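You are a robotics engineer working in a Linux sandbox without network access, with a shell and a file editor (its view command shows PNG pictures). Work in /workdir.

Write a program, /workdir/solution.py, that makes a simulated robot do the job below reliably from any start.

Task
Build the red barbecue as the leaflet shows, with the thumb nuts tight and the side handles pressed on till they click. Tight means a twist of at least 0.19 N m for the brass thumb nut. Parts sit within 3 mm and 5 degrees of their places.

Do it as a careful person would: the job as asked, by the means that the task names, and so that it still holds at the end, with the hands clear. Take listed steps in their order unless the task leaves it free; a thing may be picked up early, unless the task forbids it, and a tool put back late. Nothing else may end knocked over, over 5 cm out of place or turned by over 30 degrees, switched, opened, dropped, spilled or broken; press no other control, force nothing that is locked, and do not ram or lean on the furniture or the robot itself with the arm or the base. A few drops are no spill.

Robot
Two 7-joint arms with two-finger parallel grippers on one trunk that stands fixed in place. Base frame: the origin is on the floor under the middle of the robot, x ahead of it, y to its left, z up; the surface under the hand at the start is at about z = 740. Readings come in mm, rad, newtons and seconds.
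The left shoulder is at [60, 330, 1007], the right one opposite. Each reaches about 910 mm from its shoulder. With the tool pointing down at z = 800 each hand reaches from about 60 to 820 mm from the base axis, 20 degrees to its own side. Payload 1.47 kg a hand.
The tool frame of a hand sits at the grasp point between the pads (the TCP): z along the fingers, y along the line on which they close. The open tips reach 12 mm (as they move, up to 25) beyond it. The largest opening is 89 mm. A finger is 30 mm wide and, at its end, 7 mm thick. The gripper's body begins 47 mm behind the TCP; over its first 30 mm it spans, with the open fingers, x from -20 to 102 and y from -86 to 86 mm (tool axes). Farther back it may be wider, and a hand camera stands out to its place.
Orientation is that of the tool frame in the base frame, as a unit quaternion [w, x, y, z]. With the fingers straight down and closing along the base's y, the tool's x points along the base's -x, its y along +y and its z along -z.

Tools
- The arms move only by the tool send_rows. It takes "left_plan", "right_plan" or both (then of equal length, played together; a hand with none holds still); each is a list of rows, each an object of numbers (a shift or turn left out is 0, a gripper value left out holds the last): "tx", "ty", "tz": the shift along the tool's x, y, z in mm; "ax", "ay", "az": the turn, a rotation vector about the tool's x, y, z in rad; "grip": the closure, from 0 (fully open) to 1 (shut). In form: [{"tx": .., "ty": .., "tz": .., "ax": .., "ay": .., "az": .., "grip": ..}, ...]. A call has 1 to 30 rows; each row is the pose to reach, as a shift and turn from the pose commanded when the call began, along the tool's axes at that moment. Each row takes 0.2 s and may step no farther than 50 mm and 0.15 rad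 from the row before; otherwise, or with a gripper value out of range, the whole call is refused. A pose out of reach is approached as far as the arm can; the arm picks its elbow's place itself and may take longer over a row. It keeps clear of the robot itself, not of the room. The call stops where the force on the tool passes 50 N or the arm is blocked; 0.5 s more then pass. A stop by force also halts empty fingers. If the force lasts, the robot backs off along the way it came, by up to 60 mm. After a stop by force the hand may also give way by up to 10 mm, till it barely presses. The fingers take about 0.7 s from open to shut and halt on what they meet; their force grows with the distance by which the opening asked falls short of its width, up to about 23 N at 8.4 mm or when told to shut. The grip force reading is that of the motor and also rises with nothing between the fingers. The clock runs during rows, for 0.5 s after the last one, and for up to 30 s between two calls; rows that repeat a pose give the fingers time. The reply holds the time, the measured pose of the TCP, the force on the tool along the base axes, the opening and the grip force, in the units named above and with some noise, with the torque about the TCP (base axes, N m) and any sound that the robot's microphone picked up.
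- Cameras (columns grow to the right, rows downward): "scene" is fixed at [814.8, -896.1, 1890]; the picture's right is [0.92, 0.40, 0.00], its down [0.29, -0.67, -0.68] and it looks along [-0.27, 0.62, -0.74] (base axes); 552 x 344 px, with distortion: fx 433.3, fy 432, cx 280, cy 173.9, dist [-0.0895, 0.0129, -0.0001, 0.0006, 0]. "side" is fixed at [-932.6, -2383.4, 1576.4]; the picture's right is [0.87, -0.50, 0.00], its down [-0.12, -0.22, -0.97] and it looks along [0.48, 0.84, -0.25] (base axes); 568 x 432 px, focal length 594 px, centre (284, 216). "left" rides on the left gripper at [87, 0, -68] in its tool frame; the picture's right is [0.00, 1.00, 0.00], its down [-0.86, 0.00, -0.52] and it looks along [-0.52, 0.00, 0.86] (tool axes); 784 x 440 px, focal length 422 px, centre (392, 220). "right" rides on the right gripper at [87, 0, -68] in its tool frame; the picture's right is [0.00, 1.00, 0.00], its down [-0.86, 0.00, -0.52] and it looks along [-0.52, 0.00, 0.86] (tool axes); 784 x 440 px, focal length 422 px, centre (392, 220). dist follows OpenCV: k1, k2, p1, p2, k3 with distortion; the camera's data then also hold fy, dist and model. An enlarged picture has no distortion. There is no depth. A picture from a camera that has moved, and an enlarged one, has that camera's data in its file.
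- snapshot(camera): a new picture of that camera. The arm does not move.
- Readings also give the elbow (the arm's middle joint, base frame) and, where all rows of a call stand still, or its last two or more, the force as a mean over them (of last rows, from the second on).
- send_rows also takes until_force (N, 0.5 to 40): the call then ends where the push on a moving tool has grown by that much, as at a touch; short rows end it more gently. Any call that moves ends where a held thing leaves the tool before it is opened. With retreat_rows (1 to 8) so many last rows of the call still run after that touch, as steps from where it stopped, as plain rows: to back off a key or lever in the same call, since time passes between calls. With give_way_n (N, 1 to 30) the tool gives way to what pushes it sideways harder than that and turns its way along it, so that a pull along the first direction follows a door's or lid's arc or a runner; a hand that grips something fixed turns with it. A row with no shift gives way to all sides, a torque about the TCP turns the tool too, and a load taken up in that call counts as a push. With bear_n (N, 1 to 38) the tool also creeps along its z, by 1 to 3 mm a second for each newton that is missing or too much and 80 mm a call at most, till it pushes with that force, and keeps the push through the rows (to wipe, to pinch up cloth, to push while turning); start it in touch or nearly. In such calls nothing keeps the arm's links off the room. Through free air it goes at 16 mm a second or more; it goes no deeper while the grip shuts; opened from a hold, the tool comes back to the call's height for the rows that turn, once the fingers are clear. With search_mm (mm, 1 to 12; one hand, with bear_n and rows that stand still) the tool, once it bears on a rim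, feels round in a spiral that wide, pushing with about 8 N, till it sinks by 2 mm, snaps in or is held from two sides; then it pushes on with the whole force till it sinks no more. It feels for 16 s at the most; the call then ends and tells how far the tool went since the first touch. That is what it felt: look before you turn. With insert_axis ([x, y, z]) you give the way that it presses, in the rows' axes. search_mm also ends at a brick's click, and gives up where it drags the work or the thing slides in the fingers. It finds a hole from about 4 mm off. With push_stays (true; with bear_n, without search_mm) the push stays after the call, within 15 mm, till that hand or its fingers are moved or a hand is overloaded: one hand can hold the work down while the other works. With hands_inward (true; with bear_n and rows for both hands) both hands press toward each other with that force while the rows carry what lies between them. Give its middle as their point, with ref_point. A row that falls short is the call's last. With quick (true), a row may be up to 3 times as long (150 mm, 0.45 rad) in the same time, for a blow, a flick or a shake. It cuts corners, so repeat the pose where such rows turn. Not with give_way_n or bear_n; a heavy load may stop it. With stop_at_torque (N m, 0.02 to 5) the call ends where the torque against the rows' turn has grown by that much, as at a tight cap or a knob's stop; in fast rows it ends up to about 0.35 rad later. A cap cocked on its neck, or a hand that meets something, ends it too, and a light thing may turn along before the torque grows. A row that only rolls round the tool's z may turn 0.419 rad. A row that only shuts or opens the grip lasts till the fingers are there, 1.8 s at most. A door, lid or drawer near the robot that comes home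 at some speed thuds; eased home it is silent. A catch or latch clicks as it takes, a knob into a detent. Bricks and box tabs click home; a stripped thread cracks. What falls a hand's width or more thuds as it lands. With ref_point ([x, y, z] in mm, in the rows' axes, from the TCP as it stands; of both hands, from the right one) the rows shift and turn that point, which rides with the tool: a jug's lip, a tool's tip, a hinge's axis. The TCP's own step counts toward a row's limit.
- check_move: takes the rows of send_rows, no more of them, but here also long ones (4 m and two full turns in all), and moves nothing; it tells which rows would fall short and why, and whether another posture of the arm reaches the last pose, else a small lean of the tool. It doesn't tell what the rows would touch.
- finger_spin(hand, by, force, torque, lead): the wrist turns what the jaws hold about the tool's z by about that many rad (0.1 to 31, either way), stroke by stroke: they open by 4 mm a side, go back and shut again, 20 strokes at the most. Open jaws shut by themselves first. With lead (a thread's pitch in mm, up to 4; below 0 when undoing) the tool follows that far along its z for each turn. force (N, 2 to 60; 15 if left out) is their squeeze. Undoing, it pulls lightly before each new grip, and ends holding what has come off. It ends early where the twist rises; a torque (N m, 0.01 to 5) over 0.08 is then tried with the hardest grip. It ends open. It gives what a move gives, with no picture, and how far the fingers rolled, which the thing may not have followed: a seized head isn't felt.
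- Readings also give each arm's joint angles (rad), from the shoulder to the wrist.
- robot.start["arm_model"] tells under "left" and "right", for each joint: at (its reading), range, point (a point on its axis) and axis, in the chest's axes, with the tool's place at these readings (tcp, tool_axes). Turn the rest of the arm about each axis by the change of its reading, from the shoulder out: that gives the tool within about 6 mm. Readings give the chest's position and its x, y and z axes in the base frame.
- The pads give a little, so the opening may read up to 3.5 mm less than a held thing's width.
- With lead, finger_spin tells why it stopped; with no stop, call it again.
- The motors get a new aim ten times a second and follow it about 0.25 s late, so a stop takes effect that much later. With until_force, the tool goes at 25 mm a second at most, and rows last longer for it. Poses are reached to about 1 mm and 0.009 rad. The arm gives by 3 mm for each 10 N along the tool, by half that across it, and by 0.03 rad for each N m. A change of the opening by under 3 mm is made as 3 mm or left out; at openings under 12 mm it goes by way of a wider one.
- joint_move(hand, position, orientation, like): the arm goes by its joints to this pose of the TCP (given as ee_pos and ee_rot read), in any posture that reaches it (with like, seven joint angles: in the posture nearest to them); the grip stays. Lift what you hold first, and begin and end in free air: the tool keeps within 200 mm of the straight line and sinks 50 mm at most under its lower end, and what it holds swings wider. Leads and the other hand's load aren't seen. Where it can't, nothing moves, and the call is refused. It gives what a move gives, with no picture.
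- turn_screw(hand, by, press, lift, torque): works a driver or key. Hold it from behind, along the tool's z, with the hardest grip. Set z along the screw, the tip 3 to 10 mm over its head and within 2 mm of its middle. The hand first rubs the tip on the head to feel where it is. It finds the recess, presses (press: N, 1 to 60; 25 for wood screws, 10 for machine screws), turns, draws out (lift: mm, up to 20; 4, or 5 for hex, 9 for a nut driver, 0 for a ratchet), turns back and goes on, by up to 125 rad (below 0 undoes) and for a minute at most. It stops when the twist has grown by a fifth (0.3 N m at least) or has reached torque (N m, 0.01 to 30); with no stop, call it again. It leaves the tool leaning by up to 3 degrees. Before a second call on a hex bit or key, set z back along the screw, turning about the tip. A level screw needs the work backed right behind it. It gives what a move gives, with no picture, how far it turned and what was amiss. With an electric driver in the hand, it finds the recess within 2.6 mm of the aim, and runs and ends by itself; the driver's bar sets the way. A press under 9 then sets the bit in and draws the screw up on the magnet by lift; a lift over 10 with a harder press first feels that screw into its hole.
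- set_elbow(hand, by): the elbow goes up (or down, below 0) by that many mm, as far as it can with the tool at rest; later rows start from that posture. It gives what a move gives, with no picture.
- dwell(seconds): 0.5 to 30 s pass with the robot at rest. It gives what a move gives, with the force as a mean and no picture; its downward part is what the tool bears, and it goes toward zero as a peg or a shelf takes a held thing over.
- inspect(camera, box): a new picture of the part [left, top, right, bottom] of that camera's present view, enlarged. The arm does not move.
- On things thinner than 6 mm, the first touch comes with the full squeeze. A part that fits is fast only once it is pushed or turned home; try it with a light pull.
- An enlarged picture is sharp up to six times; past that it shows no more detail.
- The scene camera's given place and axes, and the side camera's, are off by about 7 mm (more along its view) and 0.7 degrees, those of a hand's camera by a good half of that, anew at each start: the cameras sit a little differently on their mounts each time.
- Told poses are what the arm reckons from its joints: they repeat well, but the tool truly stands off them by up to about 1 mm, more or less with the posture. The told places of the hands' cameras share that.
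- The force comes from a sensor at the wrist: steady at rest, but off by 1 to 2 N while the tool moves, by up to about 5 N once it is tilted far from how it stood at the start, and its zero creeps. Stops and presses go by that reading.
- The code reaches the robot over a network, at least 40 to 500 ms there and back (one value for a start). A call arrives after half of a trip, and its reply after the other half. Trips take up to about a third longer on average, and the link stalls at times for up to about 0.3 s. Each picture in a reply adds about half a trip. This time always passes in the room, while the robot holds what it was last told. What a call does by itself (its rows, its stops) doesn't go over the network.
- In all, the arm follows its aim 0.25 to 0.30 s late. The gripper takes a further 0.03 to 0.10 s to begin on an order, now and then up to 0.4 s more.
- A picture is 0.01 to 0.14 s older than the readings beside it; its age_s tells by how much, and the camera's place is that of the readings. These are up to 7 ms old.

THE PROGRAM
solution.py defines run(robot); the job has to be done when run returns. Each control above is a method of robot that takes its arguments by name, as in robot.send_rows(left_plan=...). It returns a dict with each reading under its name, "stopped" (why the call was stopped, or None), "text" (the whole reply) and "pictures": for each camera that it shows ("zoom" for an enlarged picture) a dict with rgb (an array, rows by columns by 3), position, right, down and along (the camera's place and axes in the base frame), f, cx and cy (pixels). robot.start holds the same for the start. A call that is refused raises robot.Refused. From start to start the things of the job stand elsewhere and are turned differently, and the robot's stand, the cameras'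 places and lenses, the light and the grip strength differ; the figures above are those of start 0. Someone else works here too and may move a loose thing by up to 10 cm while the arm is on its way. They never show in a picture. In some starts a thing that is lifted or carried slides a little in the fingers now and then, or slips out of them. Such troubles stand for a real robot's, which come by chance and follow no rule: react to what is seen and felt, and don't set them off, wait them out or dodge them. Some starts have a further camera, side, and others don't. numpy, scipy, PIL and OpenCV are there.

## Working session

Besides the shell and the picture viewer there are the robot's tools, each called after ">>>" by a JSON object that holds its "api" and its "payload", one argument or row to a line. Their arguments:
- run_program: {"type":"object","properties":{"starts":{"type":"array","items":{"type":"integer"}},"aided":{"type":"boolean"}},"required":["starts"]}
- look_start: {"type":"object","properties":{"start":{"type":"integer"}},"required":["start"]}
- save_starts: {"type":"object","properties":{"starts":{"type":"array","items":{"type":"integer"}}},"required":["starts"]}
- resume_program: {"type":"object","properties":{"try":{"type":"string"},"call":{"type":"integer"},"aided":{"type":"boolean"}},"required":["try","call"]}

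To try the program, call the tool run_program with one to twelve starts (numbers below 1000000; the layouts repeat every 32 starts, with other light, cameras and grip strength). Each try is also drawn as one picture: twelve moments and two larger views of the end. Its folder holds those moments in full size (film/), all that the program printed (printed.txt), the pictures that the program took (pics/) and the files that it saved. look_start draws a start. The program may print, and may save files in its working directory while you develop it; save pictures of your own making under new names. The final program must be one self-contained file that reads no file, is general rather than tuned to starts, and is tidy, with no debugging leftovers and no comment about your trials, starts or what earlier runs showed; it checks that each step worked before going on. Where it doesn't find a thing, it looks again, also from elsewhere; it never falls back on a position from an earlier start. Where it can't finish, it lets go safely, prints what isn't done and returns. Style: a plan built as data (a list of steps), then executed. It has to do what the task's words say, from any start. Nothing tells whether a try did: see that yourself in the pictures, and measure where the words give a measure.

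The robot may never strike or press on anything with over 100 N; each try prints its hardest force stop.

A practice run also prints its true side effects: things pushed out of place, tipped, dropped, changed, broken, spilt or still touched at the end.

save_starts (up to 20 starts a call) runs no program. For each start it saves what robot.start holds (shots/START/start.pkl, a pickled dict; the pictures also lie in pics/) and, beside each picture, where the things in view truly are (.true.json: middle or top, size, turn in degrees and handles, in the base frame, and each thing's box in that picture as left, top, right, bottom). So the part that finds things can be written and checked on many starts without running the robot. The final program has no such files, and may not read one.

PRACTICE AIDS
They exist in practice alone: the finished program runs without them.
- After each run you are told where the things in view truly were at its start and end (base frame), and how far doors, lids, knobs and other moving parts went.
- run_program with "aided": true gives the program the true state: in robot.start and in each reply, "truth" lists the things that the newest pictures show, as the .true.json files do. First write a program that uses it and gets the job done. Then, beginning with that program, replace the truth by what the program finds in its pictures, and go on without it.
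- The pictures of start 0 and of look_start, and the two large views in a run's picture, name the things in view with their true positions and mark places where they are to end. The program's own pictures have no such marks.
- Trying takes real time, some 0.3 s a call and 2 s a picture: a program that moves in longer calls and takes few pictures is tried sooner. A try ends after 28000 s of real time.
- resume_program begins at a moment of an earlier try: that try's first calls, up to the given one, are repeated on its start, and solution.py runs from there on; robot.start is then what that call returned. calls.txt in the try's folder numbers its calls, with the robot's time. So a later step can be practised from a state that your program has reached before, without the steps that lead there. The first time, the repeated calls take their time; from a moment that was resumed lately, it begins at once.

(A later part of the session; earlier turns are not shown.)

```bash
cd /workdir && ls -la . src dev tmp | head -120 && wc -l src/*.py
```

```text
.:
total 140
drwxr-xr-x 10 agent agent  4096 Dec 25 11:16 .
drwxr-xr-x 22 root  root   4096 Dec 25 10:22 ..
drwxr-xr-x  2 agent agent  4096 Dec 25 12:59 __pycache__
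-rwxr-xr-x  1 agent agent   268 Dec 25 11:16 build.sh
drwxr-xr-x  3 agent agent  4096 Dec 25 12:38 dev
drwxr-xr-x  2 agent agent  4096 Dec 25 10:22 pics
drwxr-xr-x 41 agent agent  4096 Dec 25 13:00 runs
drwxr-xr-x 34 agent agent  4096 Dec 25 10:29 shots
-rw-r--r--  1 agent agent 87085 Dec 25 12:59 solution.py
drwxr-xr-x  2 agent agent  4096 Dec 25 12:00 src
drwxr-xr-x  3 agent agent  4096 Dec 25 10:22 start0
drwxr-xr-x  2 agent agent  4096 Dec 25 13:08 tmp

dev:
total 108
drwxr-xr-x  3 agent agent 4096 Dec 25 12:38 .
drwxr-xr-x 10 agent agent 4096 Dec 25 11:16 ..
drwxr-xr-x  2 agent agent 4096 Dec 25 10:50 __pycache__
-rw-r--r--  1 agent agent 3828 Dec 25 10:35 ba.py
-rw-r--r--  1 agent agent 4260 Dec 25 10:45 fbmodel.py
-rw-r--r--  1 agent agent 5594 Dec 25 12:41 hooks.py
-rw-r--r--  1 agent agent 2246 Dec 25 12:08 lib.py
-rw-r--r--  1 agent agent 1652 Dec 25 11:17 mock.py
-rw-r--r--  1 agent agent 4762 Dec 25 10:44 offl.py
-rw-r--r--  1 agent agent 1076 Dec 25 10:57 ortho0.py
-rw-r--r--  1 agent agent 1984 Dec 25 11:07 shape.py
-rw-r--r--  1 agent agent 1050 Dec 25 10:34 sheet.py
-rw-r--r--  1 agent agent  577 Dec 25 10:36 tri.py
-rw-r--r--  1 agent agent 1512 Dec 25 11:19 x_jm.py
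-rw-r--r--  1 agent agent 1908 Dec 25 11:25 x_measure.py
-rw-r--r--  1 agent agent 1031 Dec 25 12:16 x_nut1.py
-rw-r--r--  1 agent agent 2784 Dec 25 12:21 x_nut2.py
-rw-r--r--  1 agent agent 1068 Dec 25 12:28 x_nut3.py
-rw-r--r--  1 agent agent 1333 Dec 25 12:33 x_nut4.py
-rw-r--r--  1 agent agent 2545 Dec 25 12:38 x_nut5.py
-rw-r--r--  1 agent agent  836 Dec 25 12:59 x_run.py
-rw-r--r--  1 agent agent  941 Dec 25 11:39 x_survey.py
-rw-r--r--  1 agent agent 2528 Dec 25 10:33 xlib.py
-rw-r--r--  1 agent agent 1023 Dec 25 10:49 ylib.py

src:
total 108
drwxr-xr-x  2 agent agent  4096 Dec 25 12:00 .
drwxr-xr-x 10 agent agent  4096 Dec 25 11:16 ..
-rw-r--r--  1 agent agent  9148 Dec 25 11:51 10_geometry.py
-rw-r--r--  1 agent agent  6971 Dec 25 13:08 15_models.py
-rw-r--r--  1 agent agent 12294 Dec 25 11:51 20_vision.py
-rw-r--r--  1 agent agent  9882 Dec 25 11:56 25_finding.py
-rw-r--r--  1 agent agent  4802 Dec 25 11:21 30_kinematics.py
-rw-r--r--  1 agent agent  3867 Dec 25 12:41 40_arms.py
-rw-r--r--  1 agent agent  7749 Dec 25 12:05 50_bench.py
-rw-r--r--  1 agent agent  7336 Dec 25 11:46 60_survey.py
-rw-r--r--  1 agent agent  7830 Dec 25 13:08 70_planner.py
-rw-r--r--  1 agent agent 10871 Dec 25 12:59 80_fitter.py
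-rw-r--r--  1 agent agent  1063 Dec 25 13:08 85_plan.py

tmp:
total 99608
drwxr-xr-x  2 agent agent     4096 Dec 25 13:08 .
drwxr-xr-x 10 agent agent     4096 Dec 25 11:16 ..
-rw-r--r--  1 agent agent  1863087 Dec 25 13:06 a.png
-rw-r--r--  1 agent agent    81813 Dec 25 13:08 all.py
-rw-r--r--  1 agent agent  2312916 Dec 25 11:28 b.png
-rw-r--r--  1 agent agent     6037 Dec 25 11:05 cal.pkl
-rw-r--r--  1 agent agent      895 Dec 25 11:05 cal.py
-rw-r--r--  1 agent agent    43967 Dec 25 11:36 det.pkl
-rw-r--r--  1 agent agent     1449 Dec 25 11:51 det.py
-rw-r--r--  1 agent agent      607 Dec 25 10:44 f1.py
-rw-r--r--  1 agent agent     1029 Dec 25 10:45 f2.py
-rw-r--r--  1 agent agent     1349 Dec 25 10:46 f3.py
-rw-r--r--  1 agent agent     1780 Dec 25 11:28 f4.py
-rw-r--r--  1 agent agent     1871 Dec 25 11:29 f5.py
-rw-r--r--  1 agent agent      999 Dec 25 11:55 f6.py
-rw-r--r--  1 agent agent 23839367 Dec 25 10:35 fb0.pkl
-rw-r--r--  1 agent agent 68374682 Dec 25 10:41 fb1.pkl
-rw-r--r--  1 agent agent     5156 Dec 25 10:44 fit1.pkl
-rw-r--r--  1 agent agent     5232 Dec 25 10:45 fit2.pkl
-rw-r--r--  1 agent agent     5061 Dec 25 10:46 fit3.pkl
-rw-r--r--  1 agent agent      961 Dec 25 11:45 g.py
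-rw-r--r--  1 agent agent       12 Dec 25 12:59 last.txt
-rw-r--r--  1 agent agent   518180 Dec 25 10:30 layouts.png
-rwxr-xr-x  1 agent agent      330 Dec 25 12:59 log.sh
-rw-r--r--  1 agent agent      707 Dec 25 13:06 n2.py
-rw-r--r--  1 agent agent     1267 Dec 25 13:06 n3.py
-rw-r--r--  1 agent agent      654 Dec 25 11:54 nut.py
-rw-r--r--  1 agent agent      830 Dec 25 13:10 o1.txt
-rw-r--r--  1 agent agent      842 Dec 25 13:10 o2.txt
-rw-r--r--  1 agent agent     1289 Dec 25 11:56 plan.py
-rw-r--r--  1 agent agent     2065 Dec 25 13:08 plan32.py
-rw-r--r--  1 agent agent   467146 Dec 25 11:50 prof
-rw-r--r--  1 agent agent       14 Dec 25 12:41 resume.txt
-rw-r--r--  1 agent agent  1034169 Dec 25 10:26 s0.png
-rw-r--r--  1 agent agent  1656520 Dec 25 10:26 scenes_a.png
-rw-r--r--  1 agent agent  1651814 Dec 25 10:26 scenes_b.png
-rw-r--r--  1 agent agent      832 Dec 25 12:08 show.py
-rw-r--r--  1 agent agent      164 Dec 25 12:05 t.py
-rw-r--r--  1 agent agent      451 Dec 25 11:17 z.py
  230 src/10_geometry.py
  111 src/15_models.py
  242 src/20_vision.py
  175 src/25_finding.py
   88 src/30_kinematics.py
  100 src/40_arms.py
  148 src/50_bench.py
  137 src/60_survey.py
  153 src/70_planner.py
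  217 src/80_fitter.py
   31 src/85_plan.py
 1632 total
```

```bash
cd /workdir && cat src/10_geometry.py src/15_models.py
```

```text
"""Builds the red table barbecue in the order of its leaflet.

Units are mm, rad and N.  A pose is a 4 x 4 matrix.  The hand cameras are calibrated on the
firebox, parts are found by fitting solid models to the edges in the pictures, and each part is
measured in the hand over its place, set down by feel and measured again.
"""
import functools
import itertools
from dataclasses import dataclass, field

import cv2
import numpy as np
from scipy import ndimage
from scipy.optimize import least_squares
from scipy.spatial.distance import cdist
from scipy.spatial.transform import Rotation

TABLE_Z = 740.0
HANDS = ("left", "right")
OTHER = {"left": "right", "right": "left"}
SIDE = {"left": 1.0, "right": -1.0}
UP = np.array([0.0, 0.0, 1.0])


# ---------------------------------------------------------------------------------------------
# Poses
# ---------------------------------------------------------------------------------------------

def pose(position=(0, 0, 0), turn=(0, 0, 0)):
    """The pose with this position and rotation vector."""
    matrix = np.eye(4)
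    matrix[:3, :3] = cv2.Rodrigues(np.array(turn, float))[0]
    matrix[:3, 3] = position
    return matrix


def flat(x, y, z=0.0, yaw=0.0):
    """An upright pose."""
    return pose((x, y, z), (0, 0, yaw))


def inverse(matrix):
    result = np.eye(4)
    result[:3, :3] = matrix[:3, :3].T
    result[:3, 3] = -matrix[:3, :3].T @ matrix[:3, 3]
    return result


def carry(matrix, points):
    """Points of a frame, expressed in the frame that its pose is given in."""
    return np.asarray(points, float) @ matrix[:3, :3].T + matrix[:3, 3]


def raised(matrix, height):
    return pose((0, 0, height)) @ matrix


def turn_of(matrix):
    return Rotation.from_matrix(matrix[:3, :3]).as_rotvec()


def yaw_of(matrix):
    return np.arctan2(matrix[1, 0], matrix[0, 0])


def tilt_of(matrix):
    return np.arccos(np.clip(matrix[2, 2], -1, 1))


def apart(a, b):
    """Distance and angle between two poses."""
    step = inverse(a) @ b
    return np.linalg.norm(step[:3, 3]), np.linalg.norm(turn_of(step))


def wrap(angle, period=2 * np.pi):
    return (angle + period / 2) % period - period / 2


def unit(vectors):
    return vectors / np.maximum(np.linalg.norm(vectors, axis=-1, keepdims=True), 1e-9)


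# ---------------------------------------------------------------------------------------------
# Solid models
# ---------------------------------------------------------------------------------------------

def ring(radius, z, x=0.0, y=0.0, corners=24):
    angles = (np.arange(corners) + 0.5) * 2 * np.pi / corners
    radius /= np.cos(np.pi / corners / 1.4)
    return np.c_[x + radius * np.cos(angles), y + radius * np.sin(angles), np.full(corners, z)]


def rod(radius, low, high, x=0.0, y=0.0, top_radius=None):
    """An upright cylinder or cone.  Every solid is convex and given by its two end faces."""
    return np.array([ring(radius, low, x, y), ring(top_radius or radius, high, x, y)])


def prism(axis, outline, low, high):
    """A solid along an axis (0, 1, 2), its outline given in the two other coordinates."""
    return np.array([np.insert(np.array(outline, float), axis, end, axis=1) for end in (low, high)])


def block(x0, x1, y0, y1, z0, z1):
    return prism(2, [(x0, y0), (x1, y0), (x1, y1), (x0, y1)], z0, z1)


def lying_rod(axis, radius, low, high, across, z):
    return prism(axis, ring(radius, 0, across, z)[:, :2], low, high)


def guide(axis, low, high, inner, outer, z0, z1, bevel, drop):
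    """A wall whose upper edge is bevelled on the inner side."""
    top = inner + np.sign(outer - inner) * bevel
    return prism(axis, [(inner, z0), (outer, z0), (outer, z1), (top, z1), (inner, z1 - drop)], low, high)


def patch(x0, x1, y0, y1, z):
    return block(x0, x1, y0, y1, z, z)[0]


def mirrored(shapes, axis):
    flip = np.ones(3)
    flip[axis] = -1
    return list(shapes) + [shape * flip for shape in shapes]


def repeated(shapes, axis, offsets):
    return [shape + offset * np.eye(3)[axis] for offset in offsets for shape in shapes]


class Model:
    """Convex solids, and outlines drawn on their upper faces, with points along all edges."""

    def __init__(self, solids, marks=(), spacing=1.5):
        self.solids, self.planes, edges = solids, [], []
        for a, b in solids:
            middle = (a.mean(0) + b.mean(0)) / 2
            a_next, b_next = np.roll(a, -1, 0), np.roll(b, -1, 0)
            normals = unit(np.vstack([np.cross(b_next - a, a_next - b), np.cross(a, a_next).sum(0),
                                      np.cross(b, b_next).sum(0)]))
            anchors = np.vstack([(a + a_next + b + b_next) / 4, a[0], b[0]])
            normals *= np.sign(((anchors - middle) * normals).sum(1))[:, None]
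            self.planes.append(np.c_[normals, (normals * anchors).sum(1)])
            sides = normals[:-2]
            edges += [np.c_[a, b, sides, np.roll(sides, 1, 0)],
                      np.c_[a, a_next, sides, np.tile(normals[-2], (len(a), 1))],
                      np.c_[b, b_next, sides, np.tile(normals[-1], (len(a), 1))]]
        for mark in marks:
            edges.append(np.c_[mark, np.roll(mark, -1, 0), np.tile([0, 0, 1, 0, 0, 0], (len(mark), 1))])
        self.corners = np.vstack([solid.reshape(-1, 3) for solid in solids])
        self.bounds = np.array([(s.min((0, 1)), s.max((0, 1))) for s in solids])
        self.low, self.high = self.corners.min(0), self.corners.max(0)
        edges = np.vstack(edges)
        counts = (np.linalg.norm(edges[:, 3:6] - edges[:, :3], axis=1) / spacing + 0.937).astype(int)
        share = np.concatenate([(np.arange(n) + 0.5) / max(n, 1) for n in counts])[:, None]
        edges = np.repeat(edges, counts, axis=0)
        self.points = edges[:, :3] * (1 - share) + edges[:, 3:6] * share
        self.tangents = unit(edges[:, 3:6] - edges[:, :3])
        self.normals = edges[:, 6:].reshape(-1, 2, 3)
        self.sharp = (self.normals[:, 0] * self.normals[:, 1]).sum(1) < 0.9
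        probes = np.vstack([self.corners, self.points])
        self.probes = probes[np.unique((probes / 3).round(), axis=0, return_index=True)[1]]

    def outline(self, eye):
        """Which edge points are creases or silhouettes as seen from this point."""
        facing = np.einsum("nij,nj->ni", self.normals, eye - self.points) > 0
        return np.where(self.sharp, facing.any(1), facing[:, 0] != facing[:, 1])

    def hides(self, points, eye, margin=-0.05):
        """Which points lie behind or in a solid, grown by the margin, as seen from this point."""
        points = np.ascontiguousarray(points.T)
        rays = eye[:, None] - points
        rays[np.abs(rays) < 1e-6] = 1e-6

        def crossed(low, high):
            a, b = ((side.T[..., None] - points[:, None]) / rays[:, None] for side in (low - abs(margin), high + abs(margin)))
            return np.minimum(a, b).max(0).clip(0) <= np.maximum(a, b).min(0)

        hidden = np.zeros(points.shape[1], bool)
        if crossed(self.low[None], self.high[None]).any():
            for planes, near in zip(self.planes, crossed(self.bounds[:, 0], self.bounds[:, 1])):
                if near.any():
                    slope = planes[:, :3] @ rays[:, near]
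                    slope[np.abs(slope) < 1e-9] = 1e-9
                    reach = (planes[:, 3:] + margin - planes[:, :3] @ points[:, near]) / slope
                    hidden[near] |= np.where(slope < 0, reach, 0).max(0).clip(0) < np.where(slope > 0, reach, 1).min(0)
        return hidden

    def distance(self, points, enough):
        """About how far the nearest point is from a solid, if nearer than enough; below 0 inside."""
        points = np.ascontiguousarray(points.T)
        points = points[:, ((points > self.low[:, None] - enough) & (points < self.high[:, None] + enough)).all(0)]
        if points.size:
            near = ((self.bounds[:, 0] < points.max(1) + enough) & (self.bounds[:, 1] > points.min(1) - enough)).all(1)
            for planes in itertools.compress(self.planes, near):
                enough = min(enough, (planes[:, :3] @ points - planes[:, 3:]).max(0).min())
        return enough


@dataclass(eq=False)
class Thing:
    """A model at a pose."""
    model: Model
    pose: np.ndarray

    def at(self, new_pose):
        return Thing(self.model, new_pose)

    def middle(self):
        return carry(self.pose, (self.model.low + self.model.high) / 2)

    def radius(self):
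        return np.linalg.norm(self.model.high - self.model.low) / 2

    def probes(self):
        return carry(self.pose, self.model.probes)

    def distance(self, points, enough):
        """How near these points come, if nearer than enough."""
        return self.model.distance(carry(inverse(self.pose), points), enough)


def clearance(thing, others, enough):
    """The smallest gap between the thing and the others, if smaller than enough."""
    probes = thing.probes()
    for other in others:
        if np.linalg.norm(thing.middle() - other.middle()) < thing.radius() + other.radius() + enough:
            enough = min(other.distance(probes, enough), thing.distance(other.probes(), enough))
    return enough


# ---------------------------------------------------------------------------------------------
# The barbecue, the things around it and the gripper
# ---------------------------------------------------------------------------------------------

BAYS = (118.0, 0.0, -118.0)
STUD_X, STUD_TOP, BURNER_SEAT, TAB = 82.8, 67.0, 56.0, 2.0
NUT_HEIGHT, NUT_COLLAR, NUT_HEAD = 16.0, 4.7, 10.3


def firebox_model():
    """x runs from the knobs to the back; the origin is on the table under the middle of the body."""
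    bevel = (3.0, 4.5)
    end = [block(127, 130.5, -177, 177, 46, 102), block(117.9, 130.5, -175.2, 175.2, 102, 104.8),
           *repeated([guide(1, -20, 20, 126.2, 130.2, 104.8, 113.2, *bevel)], 1, BAYS),
           *repeated([prism(0, [(-1.9, 104.8), (1.9, 104.8), (1.9, 108), (0.6, 112), (-0.6, 112), (-1.9, 108)],
                            117.9, 130.5)], 1, (-59, 59)),
           *mirrored([guide(0, 100, 130.5, 175.2, 180.2, 104.8, 113.2, *bevel)], 1),
           *repeated(mirrored([block(102, 127, 18.1, 34.1, 77.5, 81), guide(0, 102, 127, 28, 34.1, 81, 90.2, *bevel),
                               guide(1, 18.1, 28, 114, 127, 81, 90.2, *bevel)], 1), 1, BAYS)]
    bay = [block(STUD_X - 12.7, STUD_X + 12.7, -12.7, 12.7, 46, BURNER_SEAT), *peg(3, BURNER_SEAT, STUD_TOP, STUD_X, 0),
           block(-91.8, -82, -10.1, 10.1, 46, BURNER_SEAT), lying_rod(0, 3.8, -127, -112, 0, 65.5),
           *mirrored([guide(0, -91.8, -82, 10.1, 17, 46, 72.2, *bevel)], 1)]
    side = [block(-130.5, 130.5, 177, 180.2, 46, 104.8), block(6.3, 17.7, 19.3, 98.7, 46, 59.5),
            *repeated(peg(2.8, 59.5, 68.7, 12, 0), 1, (29, 89)), block(-49.5, 49.5, 180.2, 221.6, 76, 79),
            *repeated(peg(4, 79, 90.2, 0, 209), 0, (-35, 35)), rod(11.1, 71.4, 105, 112, 192)]
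    body = [block(-130.5, 130.5, -180.2, 180.2, 42, 46), block(-158.6, -130.5, -178.8, 178.8, 38, 98)]
    marks = mirrored([ring(7.8, 105, 112, 192)], 1) + [ring(radius, 71.3, -102, -212) for radius in (23.4, 27.8)]
    return Model(body + mirrored(end, 0) + repeated(bay, 1, BAYS) + mirrored(side, 1), marks, 2.0)


def peg(radius, low, high, x, y):
    return [rod(radius, low, high - 1.2, x, y), rod(radius, high - 1.2, high, x, y, radius - 1.2)]


def fingertip(opening):
    """How far the fingertips reach beyond the grasp point."""
    return 24.9 - 0.00256 * (opening - 18) ** 2


@functools.cache
def gripper_model(opening, whole):
    """The fingers and their body in the tool frame; if whole, also the camera and the wrist."""
    tip, half = fingertip(opening), opening / 2
    elbow_y, elbow_z = np.interp(opening, (0, 27, 53, 89), (49, 61, 71, 82)), -42 - 0.29 * opening
    finger = [block(-15, 15, half, half + 6.5, tip - 42, tip), block(-15, 15, half, half + 12.5, tip - 44, tip - 11),
              prism(0, [(half, tip - 40), (half + 15, tip - 40), (elbow_y + 5, elbow_z + 4), (elbow_y + 5, elbow_z - 12),
                        (half, elbow_z - 12)], -19, 19)]
    solids = mirrored(finger, 1) + [block(-35, 35, -49, 49, -150, -45)]
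    if whole:
        solids += [block(-58, -35, -35, 35, -116, -80), block(35, 106, -45, 45, -110, -58), rod(52, -300, -150)]
    return Model(solids, spacing=6.0)


FIREBOX = firebox_model()
KNOBS = Model([*repeated([lying_rod(0, 17, -180, -158.6, 0, 68)], 1, BAYS), lying_rod(1, 7, 178.8, 208, -144, 66),
               rod(28, 66, 71.3, -102, -212), *mirrored(mirrored([rod(12, 0, 42, 105, 155)], 0), 1)], spacing=6.0)
TABLE = Model([block(-375, 375, -600, 600, -30, 0)], spacing=30.0)
WALL_AND_SHELF = Model([block(378, 480, -700, 700, 0, 900), block(-800, 380, 620, 700, 0, 900)], spacing=40.0)
LEAFLET = Model([prism(1, [(0, 1), (166, 300), (168, 299), (2, 0)], -210, 210), block(2, 194, -210, 210, 0, 1)],
                spacing=4.0)
BOARD = Model([block(-120, 120, -50, 50, 0, 14), *repeated([rod(2.4, 14, 22, -39, 25)], 0, (-56, 0, 56))], spacing=2.0)
BOARD_HOLES = (flat(90, 25, 4), flat(90, -25, 4))
PEDESTAL = Model([rod(72, 0, 330)], spacing=15.0)


@dataclass(eq=False)
class Kind:
    """A kind of part.  Its origin is on its underside, its x along its length."""
    name: str
    count: int
    model: Model
    tone: str
    turns: int          # in how many directions it looks the same; 0 if it is round
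    width: float        # between the fingers
    sides: tuple        # the heights between which the fingers may hold it
    holds: tuple        # where along its length they may, the best place first
    lead: float         # how far it goes down from the first touch to its seat
    seen_at: float = 0  # the height at which it shows best from above, if not its middle


def burner_model():
    neck = np.array([prism(0, [(-14, 0), (14, 0), (14, TAB), (-14, TAB)], -15, 0)[0],
                     prism(0, [(-9, 3), (9, 3), (6.3, 15.8), (-6.3, 15.8)], -33, 0)[0]])
    return Model([block(-15, 15, -14, 14, 0, TAB), neck, lying_rod(0, 9, -157.5, -33, 0, 9.5),
                  lying_rod(0, 9.5, -187, -157.5, 0, 9.5)], [ring(3.7, TAB), patch(-182, -164, -3, 3, 19.3)], 1.0)


BURNER = Kind("burner", 3, burner_model(), "steel", 1, 18.0, (2, 18), (-70, -95, -55), 17.0)
NUT = Kind("thumb nut", 3, Model([rod(2.9, -0.1, 0), rod(7.7, 0, NUT_COLLAR), rod(12, NUT_COLLAR, NUT_HEIGHT)],
                                 [ring(2.9, NUT_HEIGHT)], 0.8), "brass", 0, 24.0, (6, NUT_HEIGHT), (0,), 9.0, 18.0)
CHANNEL = Kind("flame channel", 2, Model([block(-45, 45, -6.5, 6.5, 0, 14)], repeated([ring(3.2, 14)], 0, (-30, 30)), 1.0),
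               "steel", 2, 13.0, (3, 14), (0, -15, 15), 10.0)
TENT = Kind("heat tent", 3, Model([prism(0, [(-27, 0), (27, 0), (27, 8.6), (0, 20), (-27, 8.6)], -113, 113)], spacing=2.0),
            "black", 2, 54.0, (1.5, 8.6), (0, -15, 15), 10.0)
GRATE = Kind("grate", 3, Model(mirrored([block(118.5, 125, -56, 56, 0, 13)], 0) + repeated(
    [block(-118.5, 118.5, -3, 3, 0, 13)], 1, np.arange(-2, 3) * 26.5), spacing=2.0), "black", 2, 59.0, (2, 13), (0,), 9.0)
HANDLE = Kind("side handle", 2, Model([block(-56, 56, -11, 11, 0, 13), prism(0, [
    (-12.2, 14), (12.2, 14), (12.2, 19.8), (11.3, 21.9), (9.2, 22.8), (-9.2, 22.8), (-11.3, 21.9), (-12.2, 19.8)], -57.4, 57.4)]),
    "black", 2, 24.4, (8, 20), (0, -20, 20), 12.0)
CUP = Kind("grease cup", 1, Model([rod(19, 0, 3, top_radius=22), rod(22, 3, 24), rod(25.5, 24, 26), rod(22, 26, 42)],
                                  [ring(21, 42)], 1.0),
           "steel", 0, 44.0, (28, 42), (0,), 24.0)
POST = Kind("rack post", 2, Model([rod(6, 0, 108), rod(3.6, 108, 121), rod(3.6, 121, 124, top_radius=1.5)], spacing=1.0),
            "steel", 0, 12.0, (68, 108), (0,), 31.0, 116.0)
RACK = Kind("warming rack", 1, Model(
    mirrored([rod(9.4, 0, 16, 192), block(179, 183.4, -28, 28, 0, 16)], 0)
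    + [lying_rod(0, 2, -179, 179, 13 * index, 14) for index in range(-2, 3)], mirrored([ring(4.2, 16, 192)], 0)),
    "steel", 2, 56.0, (5, 16), (0,), 17.0, 13.0)
KINDS = (NUT, GRATE, TENT, RACK, BURNER, HANDLE, CUP, CHANNEL, POST)
```

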